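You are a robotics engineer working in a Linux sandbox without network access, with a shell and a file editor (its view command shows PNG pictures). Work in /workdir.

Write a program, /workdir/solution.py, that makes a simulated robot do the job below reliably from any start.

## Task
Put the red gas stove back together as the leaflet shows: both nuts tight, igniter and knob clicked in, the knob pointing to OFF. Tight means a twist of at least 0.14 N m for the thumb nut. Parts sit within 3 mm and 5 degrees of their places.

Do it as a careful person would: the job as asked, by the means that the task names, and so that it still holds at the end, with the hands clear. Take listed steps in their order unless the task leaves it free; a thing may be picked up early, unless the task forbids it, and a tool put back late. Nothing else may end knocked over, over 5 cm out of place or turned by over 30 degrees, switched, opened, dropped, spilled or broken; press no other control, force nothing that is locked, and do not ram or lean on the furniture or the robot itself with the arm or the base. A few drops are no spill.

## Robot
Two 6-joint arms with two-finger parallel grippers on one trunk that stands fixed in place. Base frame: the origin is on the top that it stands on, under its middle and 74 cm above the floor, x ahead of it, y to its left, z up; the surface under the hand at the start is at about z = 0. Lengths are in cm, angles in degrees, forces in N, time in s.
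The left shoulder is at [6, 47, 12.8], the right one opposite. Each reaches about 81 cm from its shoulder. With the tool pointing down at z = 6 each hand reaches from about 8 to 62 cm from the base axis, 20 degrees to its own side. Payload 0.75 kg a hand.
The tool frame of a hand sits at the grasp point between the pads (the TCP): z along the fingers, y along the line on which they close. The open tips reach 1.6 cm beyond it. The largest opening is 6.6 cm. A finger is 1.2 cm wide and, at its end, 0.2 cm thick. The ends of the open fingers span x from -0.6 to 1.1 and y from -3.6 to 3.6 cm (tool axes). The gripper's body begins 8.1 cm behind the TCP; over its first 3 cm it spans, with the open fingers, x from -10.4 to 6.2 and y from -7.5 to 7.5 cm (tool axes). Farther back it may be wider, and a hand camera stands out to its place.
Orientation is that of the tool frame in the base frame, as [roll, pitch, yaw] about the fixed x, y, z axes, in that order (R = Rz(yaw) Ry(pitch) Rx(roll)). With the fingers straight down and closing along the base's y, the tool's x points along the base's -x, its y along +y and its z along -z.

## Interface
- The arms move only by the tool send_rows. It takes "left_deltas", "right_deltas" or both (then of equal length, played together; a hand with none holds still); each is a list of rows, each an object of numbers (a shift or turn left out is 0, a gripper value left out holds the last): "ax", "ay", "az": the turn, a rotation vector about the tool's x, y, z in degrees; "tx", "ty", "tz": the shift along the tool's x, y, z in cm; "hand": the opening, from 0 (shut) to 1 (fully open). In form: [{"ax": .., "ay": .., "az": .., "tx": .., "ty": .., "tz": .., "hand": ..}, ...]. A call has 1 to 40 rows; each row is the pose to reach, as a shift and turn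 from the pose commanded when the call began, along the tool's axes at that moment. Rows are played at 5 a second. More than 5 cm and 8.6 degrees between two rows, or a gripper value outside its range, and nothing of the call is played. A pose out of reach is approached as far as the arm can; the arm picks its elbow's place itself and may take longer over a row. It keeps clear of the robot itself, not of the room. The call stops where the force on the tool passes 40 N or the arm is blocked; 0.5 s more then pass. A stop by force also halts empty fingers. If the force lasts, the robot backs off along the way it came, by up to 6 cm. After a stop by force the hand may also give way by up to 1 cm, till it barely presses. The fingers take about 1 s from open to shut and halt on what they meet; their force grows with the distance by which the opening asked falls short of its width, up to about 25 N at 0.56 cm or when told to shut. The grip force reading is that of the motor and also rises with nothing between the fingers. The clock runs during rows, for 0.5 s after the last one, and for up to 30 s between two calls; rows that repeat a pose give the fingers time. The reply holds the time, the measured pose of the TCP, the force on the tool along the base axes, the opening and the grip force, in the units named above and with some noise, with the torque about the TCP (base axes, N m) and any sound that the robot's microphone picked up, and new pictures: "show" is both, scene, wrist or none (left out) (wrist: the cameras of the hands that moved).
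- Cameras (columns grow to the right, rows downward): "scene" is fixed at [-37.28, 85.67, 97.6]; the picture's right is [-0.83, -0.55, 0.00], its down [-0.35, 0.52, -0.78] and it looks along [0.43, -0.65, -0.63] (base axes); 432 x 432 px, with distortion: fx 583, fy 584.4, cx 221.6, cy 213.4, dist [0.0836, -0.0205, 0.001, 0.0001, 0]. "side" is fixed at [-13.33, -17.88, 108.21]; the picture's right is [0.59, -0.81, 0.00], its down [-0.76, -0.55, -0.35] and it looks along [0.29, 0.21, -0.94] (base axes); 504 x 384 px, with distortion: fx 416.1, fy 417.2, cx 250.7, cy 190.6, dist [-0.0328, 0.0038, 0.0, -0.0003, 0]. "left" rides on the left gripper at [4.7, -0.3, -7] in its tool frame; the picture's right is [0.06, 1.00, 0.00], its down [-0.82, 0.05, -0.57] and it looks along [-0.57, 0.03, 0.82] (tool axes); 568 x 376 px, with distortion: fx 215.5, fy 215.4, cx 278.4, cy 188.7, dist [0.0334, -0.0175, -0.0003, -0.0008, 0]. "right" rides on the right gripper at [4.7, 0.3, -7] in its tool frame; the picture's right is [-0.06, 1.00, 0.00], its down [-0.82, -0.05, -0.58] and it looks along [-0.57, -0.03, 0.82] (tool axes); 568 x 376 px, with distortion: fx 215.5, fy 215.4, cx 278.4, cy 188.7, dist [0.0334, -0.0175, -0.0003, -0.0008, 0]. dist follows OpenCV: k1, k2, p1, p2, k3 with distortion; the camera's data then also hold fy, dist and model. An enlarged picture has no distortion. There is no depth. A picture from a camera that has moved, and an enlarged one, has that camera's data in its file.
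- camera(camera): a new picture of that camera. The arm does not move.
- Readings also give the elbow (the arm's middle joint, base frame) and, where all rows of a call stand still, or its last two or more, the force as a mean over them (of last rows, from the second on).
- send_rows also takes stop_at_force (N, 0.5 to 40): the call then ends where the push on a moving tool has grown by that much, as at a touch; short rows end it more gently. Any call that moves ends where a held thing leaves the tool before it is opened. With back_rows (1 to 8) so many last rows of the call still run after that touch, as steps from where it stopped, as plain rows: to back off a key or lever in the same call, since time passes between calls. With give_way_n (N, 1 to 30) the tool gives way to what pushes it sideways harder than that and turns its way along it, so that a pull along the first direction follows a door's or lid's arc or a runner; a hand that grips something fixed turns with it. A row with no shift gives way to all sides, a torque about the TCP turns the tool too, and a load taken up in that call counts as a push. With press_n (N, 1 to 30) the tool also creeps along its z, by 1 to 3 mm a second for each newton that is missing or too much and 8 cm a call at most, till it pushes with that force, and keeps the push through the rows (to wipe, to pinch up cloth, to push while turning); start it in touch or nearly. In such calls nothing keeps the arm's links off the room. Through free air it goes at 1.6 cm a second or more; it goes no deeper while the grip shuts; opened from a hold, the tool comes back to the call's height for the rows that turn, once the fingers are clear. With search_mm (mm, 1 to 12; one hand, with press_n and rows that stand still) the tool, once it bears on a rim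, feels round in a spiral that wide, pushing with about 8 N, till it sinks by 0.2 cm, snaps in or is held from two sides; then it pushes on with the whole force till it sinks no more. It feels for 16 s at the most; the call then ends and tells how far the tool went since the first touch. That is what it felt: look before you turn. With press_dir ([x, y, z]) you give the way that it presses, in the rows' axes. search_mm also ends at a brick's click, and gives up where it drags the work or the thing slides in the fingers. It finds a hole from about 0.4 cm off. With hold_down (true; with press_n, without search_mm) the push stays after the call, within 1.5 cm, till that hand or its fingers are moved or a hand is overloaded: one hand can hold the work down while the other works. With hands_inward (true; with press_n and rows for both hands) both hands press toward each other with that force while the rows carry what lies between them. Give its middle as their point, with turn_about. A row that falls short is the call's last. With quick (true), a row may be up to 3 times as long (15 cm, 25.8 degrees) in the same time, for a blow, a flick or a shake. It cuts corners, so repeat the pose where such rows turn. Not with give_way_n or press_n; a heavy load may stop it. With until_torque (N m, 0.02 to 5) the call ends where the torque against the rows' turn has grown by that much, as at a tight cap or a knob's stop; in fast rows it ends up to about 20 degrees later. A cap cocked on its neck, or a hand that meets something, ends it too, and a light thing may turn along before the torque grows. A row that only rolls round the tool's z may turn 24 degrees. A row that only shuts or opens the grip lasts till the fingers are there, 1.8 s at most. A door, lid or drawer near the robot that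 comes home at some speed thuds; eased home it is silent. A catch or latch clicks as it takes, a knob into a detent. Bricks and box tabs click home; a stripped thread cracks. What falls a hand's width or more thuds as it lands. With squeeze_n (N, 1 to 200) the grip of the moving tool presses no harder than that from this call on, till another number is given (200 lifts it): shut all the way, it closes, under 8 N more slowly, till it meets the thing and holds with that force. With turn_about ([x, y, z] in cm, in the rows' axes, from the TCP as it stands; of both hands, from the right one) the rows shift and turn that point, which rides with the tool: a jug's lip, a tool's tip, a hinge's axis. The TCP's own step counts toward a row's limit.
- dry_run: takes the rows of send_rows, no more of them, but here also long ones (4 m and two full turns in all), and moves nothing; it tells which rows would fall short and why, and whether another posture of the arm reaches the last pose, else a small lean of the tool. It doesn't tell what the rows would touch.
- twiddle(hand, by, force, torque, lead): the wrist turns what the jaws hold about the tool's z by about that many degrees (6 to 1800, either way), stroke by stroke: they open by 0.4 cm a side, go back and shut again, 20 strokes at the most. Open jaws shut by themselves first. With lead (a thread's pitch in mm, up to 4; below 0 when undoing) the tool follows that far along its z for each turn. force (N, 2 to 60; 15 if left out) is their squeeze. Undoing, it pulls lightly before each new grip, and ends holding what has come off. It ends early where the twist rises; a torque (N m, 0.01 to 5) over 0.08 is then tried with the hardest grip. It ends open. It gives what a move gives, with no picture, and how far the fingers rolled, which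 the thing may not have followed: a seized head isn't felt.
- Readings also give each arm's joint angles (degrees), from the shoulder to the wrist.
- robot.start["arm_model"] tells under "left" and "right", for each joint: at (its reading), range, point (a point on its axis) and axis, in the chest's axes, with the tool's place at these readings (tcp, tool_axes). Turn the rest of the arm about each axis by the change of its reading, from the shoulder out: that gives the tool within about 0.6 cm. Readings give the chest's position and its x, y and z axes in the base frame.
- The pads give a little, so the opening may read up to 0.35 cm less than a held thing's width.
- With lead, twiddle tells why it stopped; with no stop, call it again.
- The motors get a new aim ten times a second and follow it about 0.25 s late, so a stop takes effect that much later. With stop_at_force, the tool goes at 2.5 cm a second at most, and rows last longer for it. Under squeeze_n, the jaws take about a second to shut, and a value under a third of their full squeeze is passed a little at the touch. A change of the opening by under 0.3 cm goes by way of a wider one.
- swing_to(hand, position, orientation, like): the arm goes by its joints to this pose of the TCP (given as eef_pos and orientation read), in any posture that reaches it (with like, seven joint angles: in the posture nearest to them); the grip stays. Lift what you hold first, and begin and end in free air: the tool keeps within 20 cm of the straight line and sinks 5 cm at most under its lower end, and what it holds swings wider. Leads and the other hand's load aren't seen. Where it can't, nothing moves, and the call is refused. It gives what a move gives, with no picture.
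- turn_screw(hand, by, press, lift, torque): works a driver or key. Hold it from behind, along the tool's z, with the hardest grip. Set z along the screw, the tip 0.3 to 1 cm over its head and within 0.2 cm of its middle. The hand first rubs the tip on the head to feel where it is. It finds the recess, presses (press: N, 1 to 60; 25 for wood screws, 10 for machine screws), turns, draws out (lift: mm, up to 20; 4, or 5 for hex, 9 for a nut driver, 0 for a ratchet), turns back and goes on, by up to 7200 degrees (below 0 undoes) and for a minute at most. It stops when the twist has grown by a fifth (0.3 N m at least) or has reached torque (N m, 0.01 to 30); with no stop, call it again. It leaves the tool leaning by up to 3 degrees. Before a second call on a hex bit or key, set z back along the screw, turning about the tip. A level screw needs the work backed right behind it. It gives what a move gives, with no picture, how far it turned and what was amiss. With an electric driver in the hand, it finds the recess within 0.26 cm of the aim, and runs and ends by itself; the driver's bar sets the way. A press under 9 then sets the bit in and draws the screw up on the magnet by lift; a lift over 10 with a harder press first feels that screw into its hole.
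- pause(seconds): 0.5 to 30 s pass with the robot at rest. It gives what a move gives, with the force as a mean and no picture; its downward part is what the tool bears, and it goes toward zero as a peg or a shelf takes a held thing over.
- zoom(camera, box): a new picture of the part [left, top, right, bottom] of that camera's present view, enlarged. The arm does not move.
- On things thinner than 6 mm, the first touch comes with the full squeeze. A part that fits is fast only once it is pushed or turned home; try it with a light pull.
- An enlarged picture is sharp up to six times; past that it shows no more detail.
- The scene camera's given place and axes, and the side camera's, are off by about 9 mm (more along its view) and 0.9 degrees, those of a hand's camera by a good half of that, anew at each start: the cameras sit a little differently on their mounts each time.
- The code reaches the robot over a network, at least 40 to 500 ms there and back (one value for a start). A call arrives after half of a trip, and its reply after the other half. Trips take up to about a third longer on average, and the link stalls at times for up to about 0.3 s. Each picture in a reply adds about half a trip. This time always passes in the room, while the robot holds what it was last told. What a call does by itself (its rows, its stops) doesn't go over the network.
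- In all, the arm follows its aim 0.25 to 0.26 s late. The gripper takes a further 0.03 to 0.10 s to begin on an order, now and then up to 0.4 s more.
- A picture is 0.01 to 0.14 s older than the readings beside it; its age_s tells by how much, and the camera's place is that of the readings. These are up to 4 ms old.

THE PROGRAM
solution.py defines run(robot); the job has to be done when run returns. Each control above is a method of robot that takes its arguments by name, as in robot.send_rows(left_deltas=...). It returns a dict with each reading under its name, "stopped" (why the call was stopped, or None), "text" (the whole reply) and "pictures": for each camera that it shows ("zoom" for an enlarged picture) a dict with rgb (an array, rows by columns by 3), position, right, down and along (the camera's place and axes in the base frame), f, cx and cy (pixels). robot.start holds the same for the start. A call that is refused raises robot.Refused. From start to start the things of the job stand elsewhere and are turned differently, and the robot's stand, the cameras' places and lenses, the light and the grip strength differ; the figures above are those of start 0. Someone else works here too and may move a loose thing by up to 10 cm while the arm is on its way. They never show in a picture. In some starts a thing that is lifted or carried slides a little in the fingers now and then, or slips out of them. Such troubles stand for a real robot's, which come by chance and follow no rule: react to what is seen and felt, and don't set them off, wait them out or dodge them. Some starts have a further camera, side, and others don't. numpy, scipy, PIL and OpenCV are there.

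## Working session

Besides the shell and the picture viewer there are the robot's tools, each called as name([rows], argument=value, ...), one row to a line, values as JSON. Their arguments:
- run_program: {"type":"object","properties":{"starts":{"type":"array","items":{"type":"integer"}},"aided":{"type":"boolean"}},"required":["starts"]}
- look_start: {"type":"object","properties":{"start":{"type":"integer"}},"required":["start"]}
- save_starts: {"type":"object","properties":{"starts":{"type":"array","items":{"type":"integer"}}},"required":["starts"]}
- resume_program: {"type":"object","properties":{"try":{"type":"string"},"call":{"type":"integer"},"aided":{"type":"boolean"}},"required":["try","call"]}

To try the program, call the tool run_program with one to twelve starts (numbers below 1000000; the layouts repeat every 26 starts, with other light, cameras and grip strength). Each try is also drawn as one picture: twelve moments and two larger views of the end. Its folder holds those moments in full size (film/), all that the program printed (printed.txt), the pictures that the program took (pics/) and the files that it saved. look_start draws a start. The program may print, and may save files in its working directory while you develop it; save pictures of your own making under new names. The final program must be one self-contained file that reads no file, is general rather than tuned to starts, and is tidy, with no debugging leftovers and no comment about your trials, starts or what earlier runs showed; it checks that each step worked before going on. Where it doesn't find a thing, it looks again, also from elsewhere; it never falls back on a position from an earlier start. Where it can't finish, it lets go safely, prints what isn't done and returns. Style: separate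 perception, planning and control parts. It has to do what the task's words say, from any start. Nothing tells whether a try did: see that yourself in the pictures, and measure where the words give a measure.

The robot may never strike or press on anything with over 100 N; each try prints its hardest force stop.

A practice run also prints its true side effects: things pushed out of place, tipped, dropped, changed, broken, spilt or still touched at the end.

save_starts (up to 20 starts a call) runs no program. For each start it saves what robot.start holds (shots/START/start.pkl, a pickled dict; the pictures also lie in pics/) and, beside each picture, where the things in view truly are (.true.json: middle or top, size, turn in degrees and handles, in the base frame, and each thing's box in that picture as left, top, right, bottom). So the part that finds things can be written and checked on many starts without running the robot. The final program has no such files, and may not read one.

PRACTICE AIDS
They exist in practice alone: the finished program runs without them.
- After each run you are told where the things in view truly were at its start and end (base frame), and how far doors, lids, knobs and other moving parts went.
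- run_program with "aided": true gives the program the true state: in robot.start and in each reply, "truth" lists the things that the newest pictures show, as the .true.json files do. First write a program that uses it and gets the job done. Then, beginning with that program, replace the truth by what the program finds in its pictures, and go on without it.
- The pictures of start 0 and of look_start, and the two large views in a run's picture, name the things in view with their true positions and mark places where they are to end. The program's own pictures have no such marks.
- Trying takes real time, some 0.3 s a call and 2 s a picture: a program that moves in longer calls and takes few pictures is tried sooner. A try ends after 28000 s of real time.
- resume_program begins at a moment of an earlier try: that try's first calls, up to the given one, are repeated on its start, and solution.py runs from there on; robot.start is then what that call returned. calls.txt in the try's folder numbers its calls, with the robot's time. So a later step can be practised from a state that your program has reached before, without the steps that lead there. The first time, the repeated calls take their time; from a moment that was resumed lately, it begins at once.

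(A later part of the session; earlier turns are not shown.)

```bash
cd /workdir && cat src/80_skills.py exp/j1.py exp/harness.py exp/aid.py exp/watch.py
```

```text
# ======================================================================================
# Control: looking round, taking and putting
# ======================================================================================

class Fitter:
    """Both arms at work on the scene."""

    def __init__(self, robot):
        self.arms = [Arm(robot, side) for side in ('left', 'right')]
        self.scene = Scene([arm.chain.shoulder for arm in self.arms])
        self.sight = Sight(self.scene)
        self.album = []

    # ---- going about ----

    def load(self, arm):
        return next((thing for thing in self.scene.things if thing.holder is arm), None)

    def go(self, arm, goal, **options):
        thing = self.load(arm)
        points = apply(thing.local, thing.kind.skin) if thing else None
        arm.follow(plan_way(arm, drawn_in(arm, goal), self.scene.obstacles(thing), points), **options)

    def park(self, arm):
        goal = outpost(arm, arm.sign * 15, 25, 22)
        if distance(arm.frame[:3, 3], goal[:3, 3]) > 3:
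            self.go(arm, goal)

    def call_up(self, arm):
        """Gets the other arm out of this one's way."""
        for other in self.arms:
            if other is not arm:
                self.park(other)

    # ---- looking round ----

    def snap(self, arm):
        """Adds the picture that came with the last move to the album."""
        self.album.append((arm, arm.joints.copy(), arm.reply['pictures'][arm.side]))

    def views(self, first=0):
        return [arm.view(picture, joints, FULL_OPENING) for arm, joints, picture in self.album[first:]]

    def survey(self):
        """Takes pictures all round each arm's stand."""
        for arm in self.arms:
            arm.swing(arm.solve(outpost(arm, arm.joints[0], 16, 28, -10)))
        for arm in self.arms:
            for bearing in (-85, -45, -5, 35):
                arm.follow([arm.solve(outpost(arm, arm.sign * bearing, 15, 33, 4))], FULL_OPENING, show='wrist')
                self.snap(arm)
            pictures = [picture for owner, _, picture in self.album if owner is arm]
            arm.table = table_tone(pictures)

    def calibrate(self, arm, stove):
        """Calibrates an arm on views of the stove; gives the stove's pose as this arm sees it."""
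        self.call_up(arm)
        guess, sightings = stove.frame, []
        offset = guess[:3, 3] - arm.chain.shoulder
        pictures = [picture for owner, _, picture in self.album if owner is arm]
        arm.mount = find_fingers(pictures, arm.mount, FULL_OPENING)[0]
        for back, height, lean, roll in CALIBRATION_POSES:
            goal = outpost(arm, heading(offset), np.hypot(*offset[:2]) - back, height, lean, roll)
            self.go(arm, backed_off(arm, goal, self.scene.obstacles()), show='wrist')
            self.snap(arm)
            pictures.append(self.album[-1][2])
            view = arm.look()
            fit = spot_stove(view, guess)
            if fit.support > 0.5:
                sightings.append((arm.joints.copy(), inverse(view.frame) @ fit.frame, fit))
                guess = shift(z=-fit.frame[2, 3]) @ levelled(fit.frame)
            if len(sightings) == 4:
                mount, finger_fit = find_fingers(pictures, arm.mount, FULL_OPENING)
                arm.offsets, arm.mount, guess, _ = calibrate(arm.chain, mount, finger_fit, sightings, guess)
                return levelled(guess)
        raise Trouble(f'the {arm.side} camera does not make out the stove')

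    def take_bearings(self):
        """Finds the stove and the leaflet, and calibrates both arms so that they agree on where the stove is."""
        stove, leaflet = Thing(CASE, np.eye(4)), Thing(LEAFLET, np.eye(4))
        views = self.views()
        for thing, middle, half in ((stove, (32, 0), (34, 40)), (leaflet, (52, 0), (24, 40))):
            self.sight.search(views, thing, middle, half, least=0)
            self.scene.things.append(thing)
        seen = [self.calibrate(arm, stove) for arm in self.arms]
        stove.put(blend(*seen, 0.5))
        for arm, frame in zip(self.arms, seen):
            arm.rebase(stove.frame @ inverse(frame))
        self.sight.search(self.views(), leaflet, (52, 0), (24, 40), least=0)

    def find_parts(self):
        """Finds the loose parts, the rack with the prongs and the board with the igniter."""
        views = self.views()
        for kind in (PLATE, RACK, BOARD, BODY, RING, CAP, KNOB, NUT, NUT):
            thing = Thing(kind, np.eye(4))
            contents = {RACK: [Thing(PRONG, place, thing) for place in PRONGS_IN_RACK],
                        BOARD: [Thing(IGNITER, IGNITER_IN_BOARD, thing)]}.get(kind, [])
            self.scene.things += [thing, *contents]
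            if not self.sight.search(views, thing, least=0.15):
                self.hunt(thing)

    def hunt(self, thing):
        raise Trouble(f'the {thing.kind.name} is nowhere to be seen')

    # ---- taking ----

    def hover(self, arm, thing, grasp):
        """Brings the open hand over a thing."""
        goal, gape = thing.frame @ grasp, thing.kind.gape
        height = headroom(apply(goal, finger_points(thing.kind.width / 2)), self.scene.bodies(), 1.5)
        self.go(arm, raised(goal, height), opening=gape, show='wrist')

    def check_on(self, arm, thing):
        """Corrects the pose of a thing under the hand; tells whether it is there."""
        view, root = arm.look(), thing.root
        if root.kind is CASE:
            found = self.track_stove(view)
        else:
            found = self.sight.track(view, root, 0.6, 0.15, 0.3, 8, step=0.6, least=0.5)
        if found and thing is not root:
            found = self.sight.track(view, thing, 0.1, 0.1, 0.3, 2, reach=4)
        if found and thing.kind is KNOB:
            self.sight.read_pointer(view, thing)
        return found

    def track_stove(self, view):
        stove = self.scene.one(CASE)
        stove.local = levelled(stove.local)
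        return self.sight.track(view, stove, 0.4, 0.2, 0.5, 1, reach=12, step=0.5, least=0.5)

    def look_round(self, arm, thing):
        """Looks for a thing near where it was last seen, from higher up."""
        root, place, views = thing.root, thing.root.frame[:3, 3], []
        offset = place - arm.chain.shoulder
        for back, height, lean, roll in SEARCH_POSES:
            goal = outpost(arm, heading(offset), max(np.hypot(*offset[:2]) - back, 15), height, lean, roll)
            self.go(arm, backed_off(arm, goal, self.scene.obstacles()), opening=FULL_OPENING, show='wrist')
            views.append(arm.look())
            if self.sight.search(views, root, place[:2], np.full(2, 14 + root.kind.size), least=0.33):
                return
        self.hunt(root)

    def take(self, thing, move):
        """Grasps a thing as planned and lifts it; gives False if it turns out to lie otherwise."""
        arm, kind = move.arm, thing.kind
        self.call_up(arm)
        thing.put(move.source, thing.holder)
        self.hover(arm, thing, move.grasp)
        if not self.check_on(arm, thing):
            self.look_round(arm, thing)
            return False
        if distance(thing.frame[:3, 3], move.source[:3, 3]) > 1.5 or angle_between(thing.frame, move.source) > 15:
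            return False
        arm.move(thing.frame @ move.grasp, 0.8)
        for _ in range(2):
            arm.settle(thing.frame @ move.grasp, kind.pad, 0.07, (-0.15, 0.15))
            self.sight.track(self.close_up(arm, thing), thing, 0.15, 0.05, 0.3, 3, least=0.3)
            error = arm.error(thing.frame @ move.grasp, kind.pad)
            if np.hypot(*error[:2]) < 0.13 and abs(error[2]) < 0.2:
                break
        arm.grip(0)
        if abs(arm.opening - kind.width) > 0.25:
            self.let_go(arm, kind)
            raise Trouble(f'the fingers did not close on the {kind.name}')
        thing.put(thing.frame, arm)
        thing.local[1, 3] += (thing.kind.pad - apply(thing.local, apply(move.grasp, kind.pad)))[1]
        arm.rise(headroom(apply(thing.frame, kind.skin), self.scene.bodies(thing), 1.0) + 0.5, 0.4)
        return True

    def close_up(self, arm, thing, *points):
        return arm.zoom(np.vstack([apply(thing.frame, thing.kind.skin), *points]))

    def let_go(self, arm, kind):
        arm.grip(kind.gape)
        tool = arm.frame
        height = headroom(apply(tool, finger_points(arm.opening)), self.scene.bodies(), 1.5)
        arm.rise(max(height, 3), show='wrist')

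    # ---- putting ----

    def put(self, arm, thing, seat):
        """Lowers the held thing into its seat; gives its height over the seat, where the hand still holds it."""
        kind, obstacles = thing.kind, self.scene.obstacles(thing)
        spin = inverse(seat.frame) @ best_seating(arm, kind, seat, inverse(thing.local), obstacles)[1]

        def goal(height):
            return raised(seat.frame @ spin, height) @ inverse(thing.local)

        height = headroom(apply(seat.frame @ spin, kind.skin), self.scene.bodies(thing), 1.8)
        self.go(arm, goal(max(height, seat.depth + 2.5)), show='wrist')
        self.sight_seat(arm, thing, seat)
        arm.sounds.clear()
        for miss in PECKS:
            aim = shift(*miss)
            arm.move(aim @ goal(seat.depth + 0.45), 0.8, show='wrist')
            self.sight_seat(arm, thing, seat)
            foot = thing.local[:3, 3]
            arm.settle(aim @ goal(seat.depth + 0.45), foot, 0.2, (-0.2, 0.3))
            arm.land(aim @ goal(max(seat.depth - 0.3, 0)), foot)
            height = arm.sink(aim @ goal(0), foot)
            for force in (5, 10, 14, 20):
                if height < 0.15 and not seat.clicks or 'heard: snap' in arm.sounds:
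                    break
                if force > 5 and not (seat.clicks and height < seat.depth - 0.25):
                    break
                arm.press(force, foot)
                height = arm.error(goal(0), foot)[2]
            if height < max(0.5 * seat.depth, 0.2):
                break
            arm.rise(0.4)
        return height

    def sight_seat(self, arm, thing, seat):
        """Measures the held thing and its seat anew."""
        if abs(arm.opening - thing.kind.width) > 0.3:
            raise Trouble(f'the {thing.kind.name} is no longer in the hand')
        view = arm.look()
        if seat.holder and not self.track_stove(view):
            raise Trouble('the stove is not where it was')
        if seat.holder and seat.holder.kind is PLATE:
            self.sight.track(view, seat.holder, 0.1, 0.05, 0.1, 0.7, reach=5)
        view = self.close_up(arm, thing, seat.frame[:3, 3])
        if not self.sight.track_held(view, thing):
            raise Trouble(f'the {thing.kind.name} does not lie in the hand as it should')

    def release(self, arm, thing, seat):
        """Lets go of a thing in its seat and measures where it is then."""
        thing.put(seat.frame @ turn(z=yaw_of(inverse(seat.frame) @ thing.frame)), seat.holder)
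        self.let_go(arm, thing.kind)
        found = self.check_on(arm, thing)
        self.sight.fit(self.close_up(arm, thing), thing, pose(apply(thing.frame, thing.kind.middle * UP)), (0.1, 0.1, 0.3, 3, 3, 3))
        return found

    def bring(self, thing, seat, spare_seats=()):
        """Moves a thing to its seat, by way of a stop if need be; the hand still holds it there."""
        for _ in range(6):
            move = plan_step(self.scene, self.arms, thing, seat, spare_seats)
            if move is None:
                raise Trouble(f'no way to move the {thing.kind.name}')
            if self.take(thing, move):
                height = self.put(move.arm, thing, move.seat)
                if move.seat is seat:
                    return move.arm, height
                self.release(move.arm, thing, move.seat)
        raise Trouble(f'the {thing.kind.name} keeps getting away')
def run(robot):
    R=Logged(robot);CUR['R']=R
    try:
        F=CUR['F']=Fitter(R);S=F.scene
        R.tag='keep';F.survey();F.take_bearings();F.find_parts();check_truth(F,R);R.tag=''
        stove=S.one(CASE)
        def fit_in(t,seat,spare=()):
            a,h=F.bring(t,seat,spare);ok=F.release(a,t,seat);print(short(t),'%.2f'%h,ok,end='; ');return a
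        fit_in(S.one(IGNITER),Seat(stove,shift(*SOCKET,SOCKET_TOP-1.02),1.02,True))
        body=S.one(BODY);fit_in(body,Seat(stove,shift(z=BRACKET),.94))
        for nut,stud in zip(S.all(NUT),STUDS):
            seat=Seat(stove,shift(*stud,3.38),.15,False,0,(125,-55))
            a,h=F.bring(nut,seat);F.sight_seat(a,nut,seat);log('on stud',v2s(to_vector(inverse(seat.frame)@nut.frame)));tight=0;txt=''
            for k in range(45):
                tq=a.roll(STROKE,0,squeeze_n=10 if stud[1]>0 and not tight else 200);txt+=' %.2f/%.1f'%(tq,a.command[5]-a.joints[5]);w=a.opening
                if abs(tq)>.08: tight+=1
                if k%3==0 or tight:
                    F.sight.track_held(F.close_up(a,nut),nut);tr=[t for t in R.log[-1]['r'].get('truth',()) if t['name']=='thumb nut' and t['centre'][2]>3]
                    log('stroke',k,txt,'w',w,v2s(to_vector(inverse(seat.frame)@nut.frame)),[(t['centre'][2],t['yaw']) for t in tr],a.sounds);txt=''
                a.roll(-STROKE,2.7,squeeze_n=200)
                if k%3==0:
                    low=nut.local[2,3]-2.25
                    if low>.1: a.move(raised(a.frame,-low),.3,free=False);nut.local[2,3]-=low
                if tight>=3: break
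            a.note(R.twiddle(hand=a.side,by=30,lead=1.0,torque=.2));log('twiddle',a.reply['stopped'],extra_text(a.reply));a.take_stock()
            seat=Seat(stove,shift(*stud,BRACKET+.26));nut.put(seat.frame,a);F.release(a,nut,seat)
        plate=S.one(PLATE);fit_in(plate,Seat(stove,shift(z=LEDGE),.6))
        ring=S.one(RING);fit_in(ring,Seat(body,shift(z=4.3),.5));fit_in(S.one(CAP),Seat(ring,shift(z=1.24),.46))
        arm=nearest(F.arms,S.one(RACK).frame)
        slots=sorted([Seat(plate,s@shift(z=PLATE_TOP),1.22) for s in SLOTS],key=lambda x:-distance(x.frame[:3,3],arm.chain.shoulder))
        for k,t in enumerate(S.all(PRONG)): fit_in(t,slots[k],slots[k+1:])
        fit_in(S.one(KNOB),Seat(stove,shift(*SHAFT,RIM+.1)@turn(z=-90),1.05,True))
        for a in F.arms: F.park(a)
    except Exception as e:
        log(traceback.format_exc());print('FAILED',repr(e))
    finally: finish(R)


# ---- development harness ----
import pickle, time, base64, zlib
np.set_printoptions(precision=2, suppress=True, linewidth=200)
class Logged:
    def __init__(s, robot):
        s._r = robot; s.start = robot.start; s.Refused = robot.Refused; s.log = []; s.tag = ''; s.n = 0; s.state = {}
    def __getattr__(s, name):
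        def call(**k):
            r = getattr(s._r, name)(**k); s.n += 1
            s.state.update({a: b for a, b in r.items() if a not in ('pictures', 'truth', 'text')})
            s.log.append(dict(name=name, tag=s.tag, args=k, r=r, state=dict(s.state)))
            return r
        return call
    def save(s): pickle.dump(s.log, open('log.pkl', 'wb'))
def down(p, az=0, tilt=0): return pose(p) @ turn(z=az) @ turn(y=180 - tilt)
def dump(name, fit, scale=1):
    for k, t in enumerate(fit.traces):
        im = t.view.rgb.copy(); uv = t.view.project(apply(fit.frame, t.points)); w = t.match(fit.frame, 1.5)[1]
        for p, q in zip(uv, w): cv2.circle(im, tuple(int(round(c * 16)) for c in p), 12, (0, 255, 0) if q > .15 else (255, 0, 255), -1, cv2.LINE_AA, 4)
        cv2.imwrite(f'fit_{name}_{k}.png', im[:, :, ::-1])
NAMES={'red stove case':CASE,'burner body':BODY,'drip plate':PLATE,'flame ring':RING,'burner cap':CAP,'pan prong':PRONG,'igniter':IGNITER,'stove knob':KNOB,'thumb nut':NUT,'prong rack':RACK,'parts board':BOARD,'leaflet':LEAFLET}
def true_frame(t):
    k=NAMES[t['name']];F=shift(*t['centre'][:2])@turn(z=t['yaw'])
    if k is CASE: return F@shift(-4.7)
    if k is LEAFLET: return F@turn(z=90)@shift(-9.65)
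    if k is BOARD: return F@shift(6)
    if k is RACK: return F@turn(z=90)@shift(-1)
    if k is KNOB: return F@turn(z=-90)
    if k is PRONG: return F@turn(z=180)@shift(-2,0,1.2)
    if k is IGNITER: return F@shift(z=.8)
    if k is NUT and t['tilt']>45: return F@NUT.lying[0]
    return F


# ---- development watch: logs fits, compares with truth ----
import sys, traceback
LOG=open('dev.txt','w');CUR={};NF=[0];FITS=[]
def log(*a): print('%4d %5.0f'%(CUR['R'].n,CUR['R'].state.get('time_s',0)),*a,file=LOG,flush=True)
def v2s(v): return '['+' '.join('%.2f'%x for x in v[:3])+'|'+' '.join('%.1f'%x for x in v[3:])+']'
def short(t): return t.kind.name.split()[-1]
def keep(name,fit,thing,start,others):
    NF[0]+=1
    for k,t in enumerate(fit.traces[:1]):
        im=t.view.rgb.copy(); uv=t.view.project(apply(fit.frame,t.points)); w=t.match(fit.frame,1.5)[1]
        for p,q in zip(uv,w): cv2.circle(im,tuple(int(round(c*16)) for c in p),12,(0,255,0) if q>.15 else (255,0,255),-1,cv2.LINE_AA,4)
        cv2.imwrite(f'fit_{NF[0]:03d}_{name}.jpg',im[:,:,::-1],[1,92])
        v=t.view;FITS.append(dict(n=NF[0],name=name,call=CUR['R'].n,rgb=v.rgb,focal=v.focal,centre=v.centre,lens=v.lens,frame=v.frame,fingers=[(distance(f[0].corners[:4].mean(0),f[2].corners[:4].mean(0))-.17,T) for f,T in v.fingers],start=start,fit=fit.frame,support=fit.support,things=[(o.kind.name,o.frame,o is thing,o.rides_on(thing)) for o in CUR['F'].scene.things]))
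    return NF[0]
_fit=Sight.fit
def fit_(s,view,thing,*a,**k):
    st=thing.frame;f=_fit(s,view,thing,*a,**k);n=keep(short(thing)+'_held'*isinstance(thing.holder,Arm),f,thing,st,None)
    log('  fit',n,short(thing),'%.2f/%d'%(f.support,f.points),v2s(np.r_[f.frame[:3,3]-st[:3,3],rotation_vector(f.frame[:3,:3]@st[:3,:3].T)]),'z %.2f'%(f.frame[2,3]-(thing.root.frame[2,3] if thing.root is not thing else 0)));return f
Sight.fit=fit_
_th=Sight.track_held
def th_(s,view,thing,*a,**k):
    l0=thing.local.copy();ok=_th(s,view,thing,*a,**k);p=apply(inverse(l0),thing.kind.pad)
    log('  held',short(thing),ok,v2s(np.r_[apply(thing.local,p)-thing.kind.pad,rotation_vector(thing.local[:3,:3]@l0[:3,:3].T)]));return ok
Sight.track_held=th_
_riv=Sight.rivals
def riv_(s,views,thing,*a,**k):
    r=_riv(s,views,thing,*a,**k);log('  rivals',short(thing),len(views),' '.join('%.2f(%.0f,%.0f,%.0f)'%(q,*f[:2,3],yaw_of(f)) for q,f in r[:4]));return r
Sight.rivals=riv_
def watch(cls,name,before=None,after=None):
    old=getattr(cls,name)
    def new(s,*a,**k):
        if before: log(name,before(s,*a,**k))
        r=old(s,*a,**k)
        if after: log('  '+name,after(s,r,*a,**k))
        return r
    setattr(cls,name,new)
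def e2s(a,goal,pt): return '[%.2f %.2f %.2f]'%tuple(a.error(goal,pt))
def snd(a): return ' '.join(l for l in a.reply['text'].splitlines() if l.startswith('heard'))
def lean_of(T): return 180-tilt_of(T)
watch(Fitter,'take',lambda s,t,m:f'{short(t)} {m.arm.side} lean {lean_of(m.grasp):.0f} cost {m.cost:.1f} to {short(m.seat.holder) if m.seat.holder else "table"}',lambda s,r,t,m:f'{r} width {m.arm.opening}')
watch(Fitter,'put',lambda s,a,t,seat:f'{short(t)} {a.side}',lambda s,r,a,t,seat:f'height {r:.2f} {a.sounds[-2:]}')
watch(Fitter,'release',None,lambda s,r,a,t,seat:f'{r} {v2s(to_vector(inverse(seat.frame)@t.frame))} {a.sounds[-2:]}')
watch(Fitter,'look_round',lambda s,a,t:short(t))
watch(Fitter,'calibrate',None,lambda s,r,a,st:f'{a.side} off {a.offsets.round(1)} {v2s(to_vector(r))}')
watch(Arm,'settle',None,lambda s,r,g,p,*a,**k:e2s(s,g,p))
watch(Arm,'land',None,lambda s,r,g,p,*a,**k:e2s(s,g,p)+snd(s))
watch(Arm,'sink',None,lambda s,r,g,p:e2s(s,g,p)+snd(s)+str(s.reply[s.side+'_ft_force']))
watch(Arm,'press',None,lambda s,r,f,p:f'{f} z {apply(s.frame,p)[2]:.2f} {snd(s)}')
_sp=spot_stove
def spot_stove(view,guess):
    f=_sp(view,guess);log('  spot %.2f'%f.support,v2s(to_vector(inverse(guess)@f.frame)));return f
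def extra_text(r): return ' | '.join(l for l in r['text'].splitlines() if not l.startswith(('left_','right_','chest','time_s')) and 'joints allow' not in l)
def finish(R):
    for e in R.log:
        for p in (e['r'].get('pictures') or {}).values():
            if not e['tag'].startswith('keep'): p.pop('rgb',None) if e['r'] is not R.start else None
    R.save();pickle.dump(FITS,open('fits.pkl','wb'))
def check_truth(F,R):
    T={}
    for r in [R.start]+[e['r'] for e in R.log]:
        for t in r.get('truth') or (): T[(t['name'],round(t['centre'][0]),round(t['centre'][1]))]=t
    T=[(NAMES[t['name']],true_frame(t)) for t in T.values() if t['name'] in NAMES]
    st=[f for k,f in T if k is CASE]
    if not st: return
    fix=F.scene.one(CASE).frame@inverse(st[0]);txt='stove '+v2s(to_vector(inverse(st[0])@F.scene.one(CASE).frame))
    for t in F.scene.things:
        if t.holder is None and t.kind is not CASE:
            c=[fix@f for k,f in T if k is t.kind]
            if not c: continue
            f=min(c,key=lambda f:distance(f[:2,3],t.frame[:2,3]));d=distance(f[:2,3],t.frame[:2,3]);a=wrap(yaw_of(f)-yaw_of(t.frame),t.kind.period or 1e-3)
            txt+=f' {short(t)} {d:.1f}/{a:.0f}'
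            if d>2.5 or abs(a)>15 and t.kind is not KNOB: txt+='!!';print('WRONG',short(t))
    log(txt)
```

```bash
cd /workdir && cat dev/ed.py dev/lib.py dev/u.py dev/sh.py dev/n3.py; cat exp/aid.py | head -0; ls dev runs | tr '\n' ' '
```

```text
def sub(f,a,b):
    f='/workdir/'+f;s=open(f).read(); assert s.count(a)==1,(f,s.count(a),a); open(f,'w').write(s.replace(a,b))
def between(f,a,b,new):
    """replace from the start of a up to (not including) b; b=None: to the end"""
    f='/workdir/'+f;s=open(f).read(); assert s.count(a)==1,(f,s.count(a),a); i=s.index(a); j=len(s) if b is None else s.index(b,i+1); open(f,'w').write(s[:i]+new+s[j:])
import glob,sys,os
from u import *
for f in sorted(glob.glob('/workdir/src/*.py')): exec(compile(open(f).read(),f,'exec'),globals())
def draw(fit_or_traces,frame=None,scale=1):
    out=[]
    trs=fit_or_traces.traces if hasattr(fit_or_traces,'traces') else fit_or_traces
    frame=fit_or_traces.frame if frame is None else frame
    for t in trs:
        im=cv2.resize(t.view.rgb,None,fx=scale,fy=scale,interpolation=cv2.INTER_CUBIC) if scale!=1 else t.view.rgb.copy()
        uv=t.view.project(apply(frame,t.points));w=t.match(frame,1.5)[1] if hasattr(t,'merit') else np.ones(len(uv))
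        for p,k in zip(uv,w):
            cv2.circle(im,tuple(int(round(((c+.5)*scale-.5)*16)) for c in p),16 if scale>1 else 12,(0,255,0) if k>.15 else (255,0,255),-1,cv2.LINE_AA,4)
        out.append(im)
    return out
def rd(run,n):
    import json
    p=json.load(open(rundir(run)+f'/pics/{n}.json'));p={k:np.array(v) if isinstance(v,list) else v for k,v in p.items()};p['rgb']=cv2.imread(rundir(run)+f'/pics/{n}.png')[:,:,::-1].copy();return p
def tool_of(state,h): return pose(state[h+'_eef_pos'],Rotation.from_euler('xyz',state[h+'_orientation'],degrees=True).as_matrix())
def raw_points(solids,eye,step): return np.concatenate([p[2] for s in solids if s.traced for p in s.outline(eye,step)])
def measure(make,D,free,views,frames,others,spread=(3,3,3,6,6,6),rounds=(6,4,3,2),sig=None,verbose=True,group=None):
    """joint fit of dimensions (names in free) and one pose per view"""
    D=dict(D);D0=dict(D);frames=[f.copy() for f in frames];f0=[f.copy() for f in frames];n=len(free);sig=sig or {}
    for reach in rounds:
        S=make(D);N=n+6*len(views);H=np.zeros((N,N));g=np.zeros(N);trs=[];Js=[]
        Sp=[(make({**D,k:D[k]+1e-3}),make({**D,k:D[k]-1e-3})) for k in free]
        for i,v in enumerate(views):
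            t=Trace(v,S,frames[i],others[i]);t.search(frames[i],reach);eye=apply(inverse(frames[i]),v.frame[:3,3]);base=raw_points(S,eye,t.step);J=np.zeros((len(t.points),N));P0=t.points
            for j in range(n):
                for sg,s in zip((1,-1),Sp[j]):
                    q=raw_points(s,eye,t.step)
                    if len(q)==len(base) and np.abs(q-base).max()<.02:
                        t.points=q[t.index];J[:,j]=t.position(frames[i])/1e-3*sg;break
            t.points=P0
            for j in range(6): J[:,n+6*i+j]=t.position(frames[i]@from_vector(np.eye(6)[j]*.01))/.01
            trs.append(t);Js.append(J)
        x=np.zeros(N);pr=np.r_[[1/sig.get(k,.5)**2 for k in free],np.tile(1/np.array(spread,float)**2,len(views))]
        x0=np.r_[[D0[k]-D[k] for k in free],np.concatenate([to_vector(inverse(a)@b) for a,b in zip(frames,f0)])]
        for width in np.geomspace(reach,max(reach/3,.7),6):
            H=np.diag(pr);g=pr*(x0-x);res=[]
            for t,J in zip(trs,Js):
                gaps=t.offsets-(J@x)[:,None];w=t.merit/(1+(gaps/width)**2)**2;b=w.argmax(1);r=np.arange(len(b));w=w[r,b];gp=np.where(w>0,gaps[r,b],0)
                H=H+(J.T*w)@J;g=g+(J.T*w)@gp;res.append(gp[w>.15])
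            x=x+np.linalg.solve(H,g)
        for j,k in enumerate(free): D[k]+=x[j]
        frames=[f@from_vector(x[n+6*i:n+6*i+6]) for i,f in enumerate(frames)]
    sd=np.sqrt(np.diag(np.linalg.inv(H)))
    if verbose: print(' '.join(f'{k}={D[k]:.3f}({sd[j]:.3f})' for j,k in enumerate(free)),'| rms %.2f'%np.concatenate(res).std())
    S=make(D);fits=[fit_pose([v],S,f,spread,o,2) for v,f,o in zip(views,frames,others)]
    return D,fits
def measure2(make,D,free,views,frames,others,group=None,spread=(3,3,3,6,6,6),rounds=(6,4,3,2),sig=None):
    """like measure, but make(D,i) per view and poses shared by group (a common correction in the body's frame)"""
    D=dict(D);D0=dict(D);group=list(range(len(views))) if group is None else group;G=max(group)+1;f0=[f.copy() for f in frames];n=len(free);sig=sig or {};X=np.zeros((G,6))
    spread=np.broadcast_to(np.array(spread,float),(G,6))
    for reach in rounds:
        frames=[f@from_vector(X[g]) for f,g in zip(f0,group)];N=n+6*G;trs=[];Js=[]
        for i,v in enumerate(views):
            S=make(D,i);t=Trace(v,S,frames[i],others[i]);t.search(frames[i],reach);eye=apply(inverse(frames[i]),v.frame[:3,3]);base=raw_points(S,eye,t.step);J=np.zeros((len(t.points),N));P0=t.points
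            for j,k in enumerate(free):
                for sg in (1,-1):
                    q=raw_points(make({**D,k:D[k]+sg*1e-3},i),eye,t.step)
                    if len(q)==len(base) and np.abs(q-base).max()<.02:
                        t.points=q[t.index];J[:,j]=t.position(frames[i])/1e-3*sg;break
            t.points=P0
            for j in range(6): J[:,n+6*group[i]+j]=t.position(f0[i]@from_vector(X[group[i]]+np.eye(6)[j]*.01))/.01
            trs.append(t);Js.append(J)
        x=np.zeros(N);pr=np.r_[[1/sig.get(k,.5)**2 for k in free],1/spread.ravel()**2];x0=np.r_[[D0[k]-D[k] for k in free],-X.ravel()]
        for width in np.geomspace(reach,max(reach/3,.7),6):
            H=np.diag(pr);g=pr*(x0-x);res=[];sup=[]
            for t,J in zip(trs,Js):
                gaps=t.offsets-(J@x)[:,None];w=t.merit/(1+(gaps/width)**2)**2;b=w.argmax(1);r=np.arange(len(b));w=w[r,b];gp=np.where(w>0,gaps[r,b],0)
                H=H+(J.T*w)@J;g=g+(J.T*w)@gp;res.append(gp[w>.15]);sup.append((w>.15).mean())
            x=x+np.linalg.solve(H,g)
        for j,k in enumerate(free): D[k]+=x[j]
        X+=x[n:].reshape(G,6)
    sd=np.sqrt(np.diag(np.linalg.inv(H)));frames=[f@from_vector(X[g]) for f,g in zip(f0,group)]
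    print(' '.join(f'{k}={D[k]:.3f}({sd[j]:.3f})' for j,k in enumerate(free)),'| rms %.2f'%np.concatenate(res).std(),np.round(sup,2))
    fits=[]
    for i,v in enumerate(views):
        t=Trace(v,make(D,i),frames[i],others[i]);t.search(frames[i],2);fits.append(Fit(frames[i],0,0,X[group[i]],[t]))
    return D,fits
exec(open('/workdir/exp/aid.py').read());exec(open('/workdir/exp/layouts.py').read())
ST=pickle.load(open('/workdir/shots/8/start.pkl','rb'))
def chain_of(h): return Chain(ST['arm_model'][h],np.array(ST['chest position']))
def true_things(start): return [Thing(NAMES[t['name']],true_frame(t)) for t in LAYOUTS[start%26][0]]
def cal_views(d,tags=None,raw=False):
    s=int(d.split('start')[1]);L=pickle.load(open(d+'/log.pkl','rb'));T=true_things(s);stove=[t for t in T if t.kind is CASE][0].frame;C=pickle.load(open(d+'/cal.pkl','rb'));out=[]
    for p in pics(L):
        h=p['kind']
        if tags and p['tag'] not in tags: continue
        off,m,st=C[h];c=chain_of(h);fix=stove@inverse(pose(st[:3,3]*[1,1,0],rotation(yaw_of(st)*UP)));tool=fix@c.forward(c.solve(tool_of(p['state'],h))+off)
        v=View(p,tool@m)
        if raw: v=View(p);tool=tool_of(p['state'],h)
        v.hand=(finger_solids(p['state'][h+'_width']),tool);v.side=h;v.tag=p['tag'];out.append(v)
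    return out,T
KINDS={k.name:k for k in NAMES.values()}
def fits_of(run): return pickle.load(open(rundir(run)+'/fits.pkl','rb'))
def view_of(e,scale=1,blur=0):
    rgb=e['rgb'];f=e['focal'];c=e['centre']
    if blur: rgb=cv2.GaussianBlur(rgb,(0,0),blur)
    if scale!=1: rgb=cv2.resize(rgb,None,fx=1/scale,fy=1/scale,interpolation=cv2.INTER_AREA);f=f/scale;c=(c+.5)/scale-.5
    F=e['frame'];return View(dict(rgb=rgb,f=f[0],fy=f[1],cx=c[0],cy=c[1],dist=e['lens'],position=F[:3,3],right=F[:3,0],down=F[:3,1],along=F[:3,2]),F,[(finger_solids(o),T) for o,T in e['fingers']])
def parts_of(e):
    me=[t for t in e['things'] if t[2]][0];S=KINDS[me[0]].solids+[s.moved(inverse(me[1])@t[1]) for t in e['things'] if t[3] for s in KINDS[t[0]].solids]
    return S,[(KINDS[t[0]].solids,t[1]) for t in e['things'] if not t[2] and not t[3]]
import pickle,glob,cv2,numpy as np,os,sys
np.set_printoptions(precision=3,suppress=True,linewidth=200)
def rundir(k=None):
    if isinstance(k,str): return glob.glob("/workdir/runs/*"+k)[0]
    ds=sorted(glob.glob('/workdir/runs/*'),key=lambda d:int(os.path.basename(d).split('_')[0]))
    return ds[-1] if k is None else [d for d in ds if int(os.path.basename(d).split('_')[0])==k][0]
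def load(k=None): return pickle.load(open(rundir(k)+'/log.pkl','rb'))
def pics(L,tag=None):
    out=[]
    for e in L:
        for c,p in (e['r'].get('pictures') or {}).items():
            if tag is None or e['tag'].startswith(tag): out.append(dict(p,cam=e['args'].get('camera',c),kind=c,tag=e['tag'],state=e['state']))
    return out
def mont(ims,cols,name='a',scale=1,labels=None):
    h=max(i.shape[0] for i in ims);w=max(i.shape[1] for i in ims);rows=-(-len(ims)//cols)
    M=np.zeros((rows*h,cols*w,3),np.uint8)
    for k,i in enumerate(ims):
        M[k//cols*h:k//cols*h+i.shape[0],k%cols*w:k%cols*w+i.shape[1]]=i if i.ndim==3 else i[...,None]
        if labels: cv2.putText(M,str(labels[k]),(k%cols*w+3,k//cols*h+14),0,.5,(255,0,255),1)
    if scale!=1: M=cv2.resize(M,None,fx=scale,fy=scale,interpolation=cv2.INTER_AREA if scale<1 else cv2.INTER_CUBIC)
    cv2.imwrite(f'/workdir/view/{name}.png',M[:,:,::-1])
def scatter(sets,size=(300,250),title=''):
    im=np.full((size[1],size[0],3),255,np.uint8);A=np.concatenate([np.array(s).reshape(-1,2) for s in sets]);lo,hi=A.min(0)-1e-3,A.max(0)+1e-3
    f=lambda p:(int(10+(p[0]-lo[0])/(hi[0]-lo[0])*(size[0]-20)),int(size[1]-10-(p[1]-lo[1])/(hi[1]-lo[1])*(size[1]-35)))
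    cv2.line(im,f((lo[0],0)),f((hi[0],0)),(200,200,200));cv2.line(im,f((0,lo[1])),f((0,hi[1])),(200,200,200))
    for s,c in zip(sets,[(255,0,0),(0,160,0),(0,0,255),(200,120,0),(150,0,150),(0,150,150)]):
        for p in np.array(s).reshape(-1,2): cv2.circle(im,f(p),2,c,-1)
    cv2.putText(im,'%s x %.2f..%.2f y %.2f..%.2f'%(title,lo[0],hi[0],lo[1],hi[1]),(3,13),0,.42,(0,0,0));cv2.rectangle(im,(0,0),size,(0,0,0));return im
from u import *
d=rundir(sys.argv[1]);out=[];lab=[]
for a in sys.argv[3:]:
    if a.startswith('t:'):
        for p in pics(load(sys.argv[1]),a[2:].rstrip('!')):
            if not a.endswith('!') or p['cam'] in('side','scene'): out.append(p['rgb']);lab.append(p['tag'])
    else:
        for f in sorted(glob.glob(d+'/'+a)): out.append(cv2.imread(f)[:,:,::-1]);lab.append(os.path.basename(f)[:-4])
cols=int(sys.argv[2]);mont(out,cols,'a',scale=min(1,1750/cols/max(i.shape[1] for i in out)),labels=lab)
from lib import *
def star(D,i=0,N=30):
    out=[];h=180/N
    for k in range(N//2):
        pts=[(r*np.cos(np.radians(a+e+2*h*k)),r*np.sin(np.radians(a+e+2*h*k)),z) for e in(0,180) for r,a in((D['rv'],-h),(D['rt'],0),(D['rv'],h)) for z in(D['z0'],D['z1'])]
        out.append(Block(pts,'unknown'))
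    return out+[Lathe([(0,0),(D['rh'],0),(D['rh'],D['z0']),(0,D['z0'])],'brass'),Lathe([(.9,D['z1']),(.4,1.6),(0,1.6)],'brass',traced=False),hole(D['ri'],1.6)]
D=dict(rv=1.0,rt=1.1,z0=.6,z1=1.55,rh=.8,ri=.32)
E=[e for run in('013_start0','013_start1') for e in fits_of(run) if e['name'].startswith('nut') and e['focal'][0]>300]
S=star(D);V=[];F=[];O=[];sp=[]
for e in E:
    v=view_of(e);o=parts_of(e)[1];held=e['name']!='nut';st=e['fit'] if held else shift(z=-e['fit'][2,3])@e['fit']
    if not held: st=fit_pose([v],NUT.solids,st,(.3,.3,.001,.01,.01,.01),o,10).frame
    s=(.2,.2,.2,3,3,3) if held else (.2,.2,.005,.05,.05,3)
    f=max([fit_pose([v],S,st@turn(z=a),s,o,8,pivot=shift(z=1.2)) for a in(0,4,8)],key=lambda f:f.support);V.append(v);F.append(f.frame);O.append(o);sp.append(s)
D,fits=measure2(star,D,['rv','rt','z0','z1','rh','ri'],V,F,O,spread=sp,rounds=(4,3,2))
for e,f in zip(E,fits):
    H=inverse(e['fingers'][0][1])@f.frame;print(e['n'],e['name'],apply(H,(0,0,1.25)).round(2),(H[:2,2]*57.3).round(1),end=' | ')
mont([draw(fits[k],scale=1.5)[0][60:500,190:660] for k in(0,2,3,10,12,13,16,18)],4,scale=.9)
dev: c1.py c2.py d1.py d2.py ed.py kin.pkl kin.py kin2.py kin3.py kin4.py lag.py lag2.py lag3.py lag4.py lag5.py lib.py m_finger.py m_finger2.py m_parts.py m_stove.py m_stove2.py mklay.py n1.py n2.py n3.py o1.txt o2.txt ortho.py p1.py part_body.pkl part_cap.pkl part_ign.pkl part_knob.pkl part_nut.pkl part_plate.pkl part_prong.pkl part_ring.pkl reach.py sh.py stove.pkl stove2.pkl t1.py truth.py u.py  runs: 003_start8 005_start8 006_start8 007_start8 008_start34 008_start8 009_start34 009_start60 009_start8 010_start8 011_start8 012_start104 012_start105 012_start106 012_start107 012_start108 012_start109 012_start110 012_start111 012_start115 012_start120 012_start127 012_start129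 013_start0 013_start1 013_start8 014_start0 014_start1 014_start8 
```

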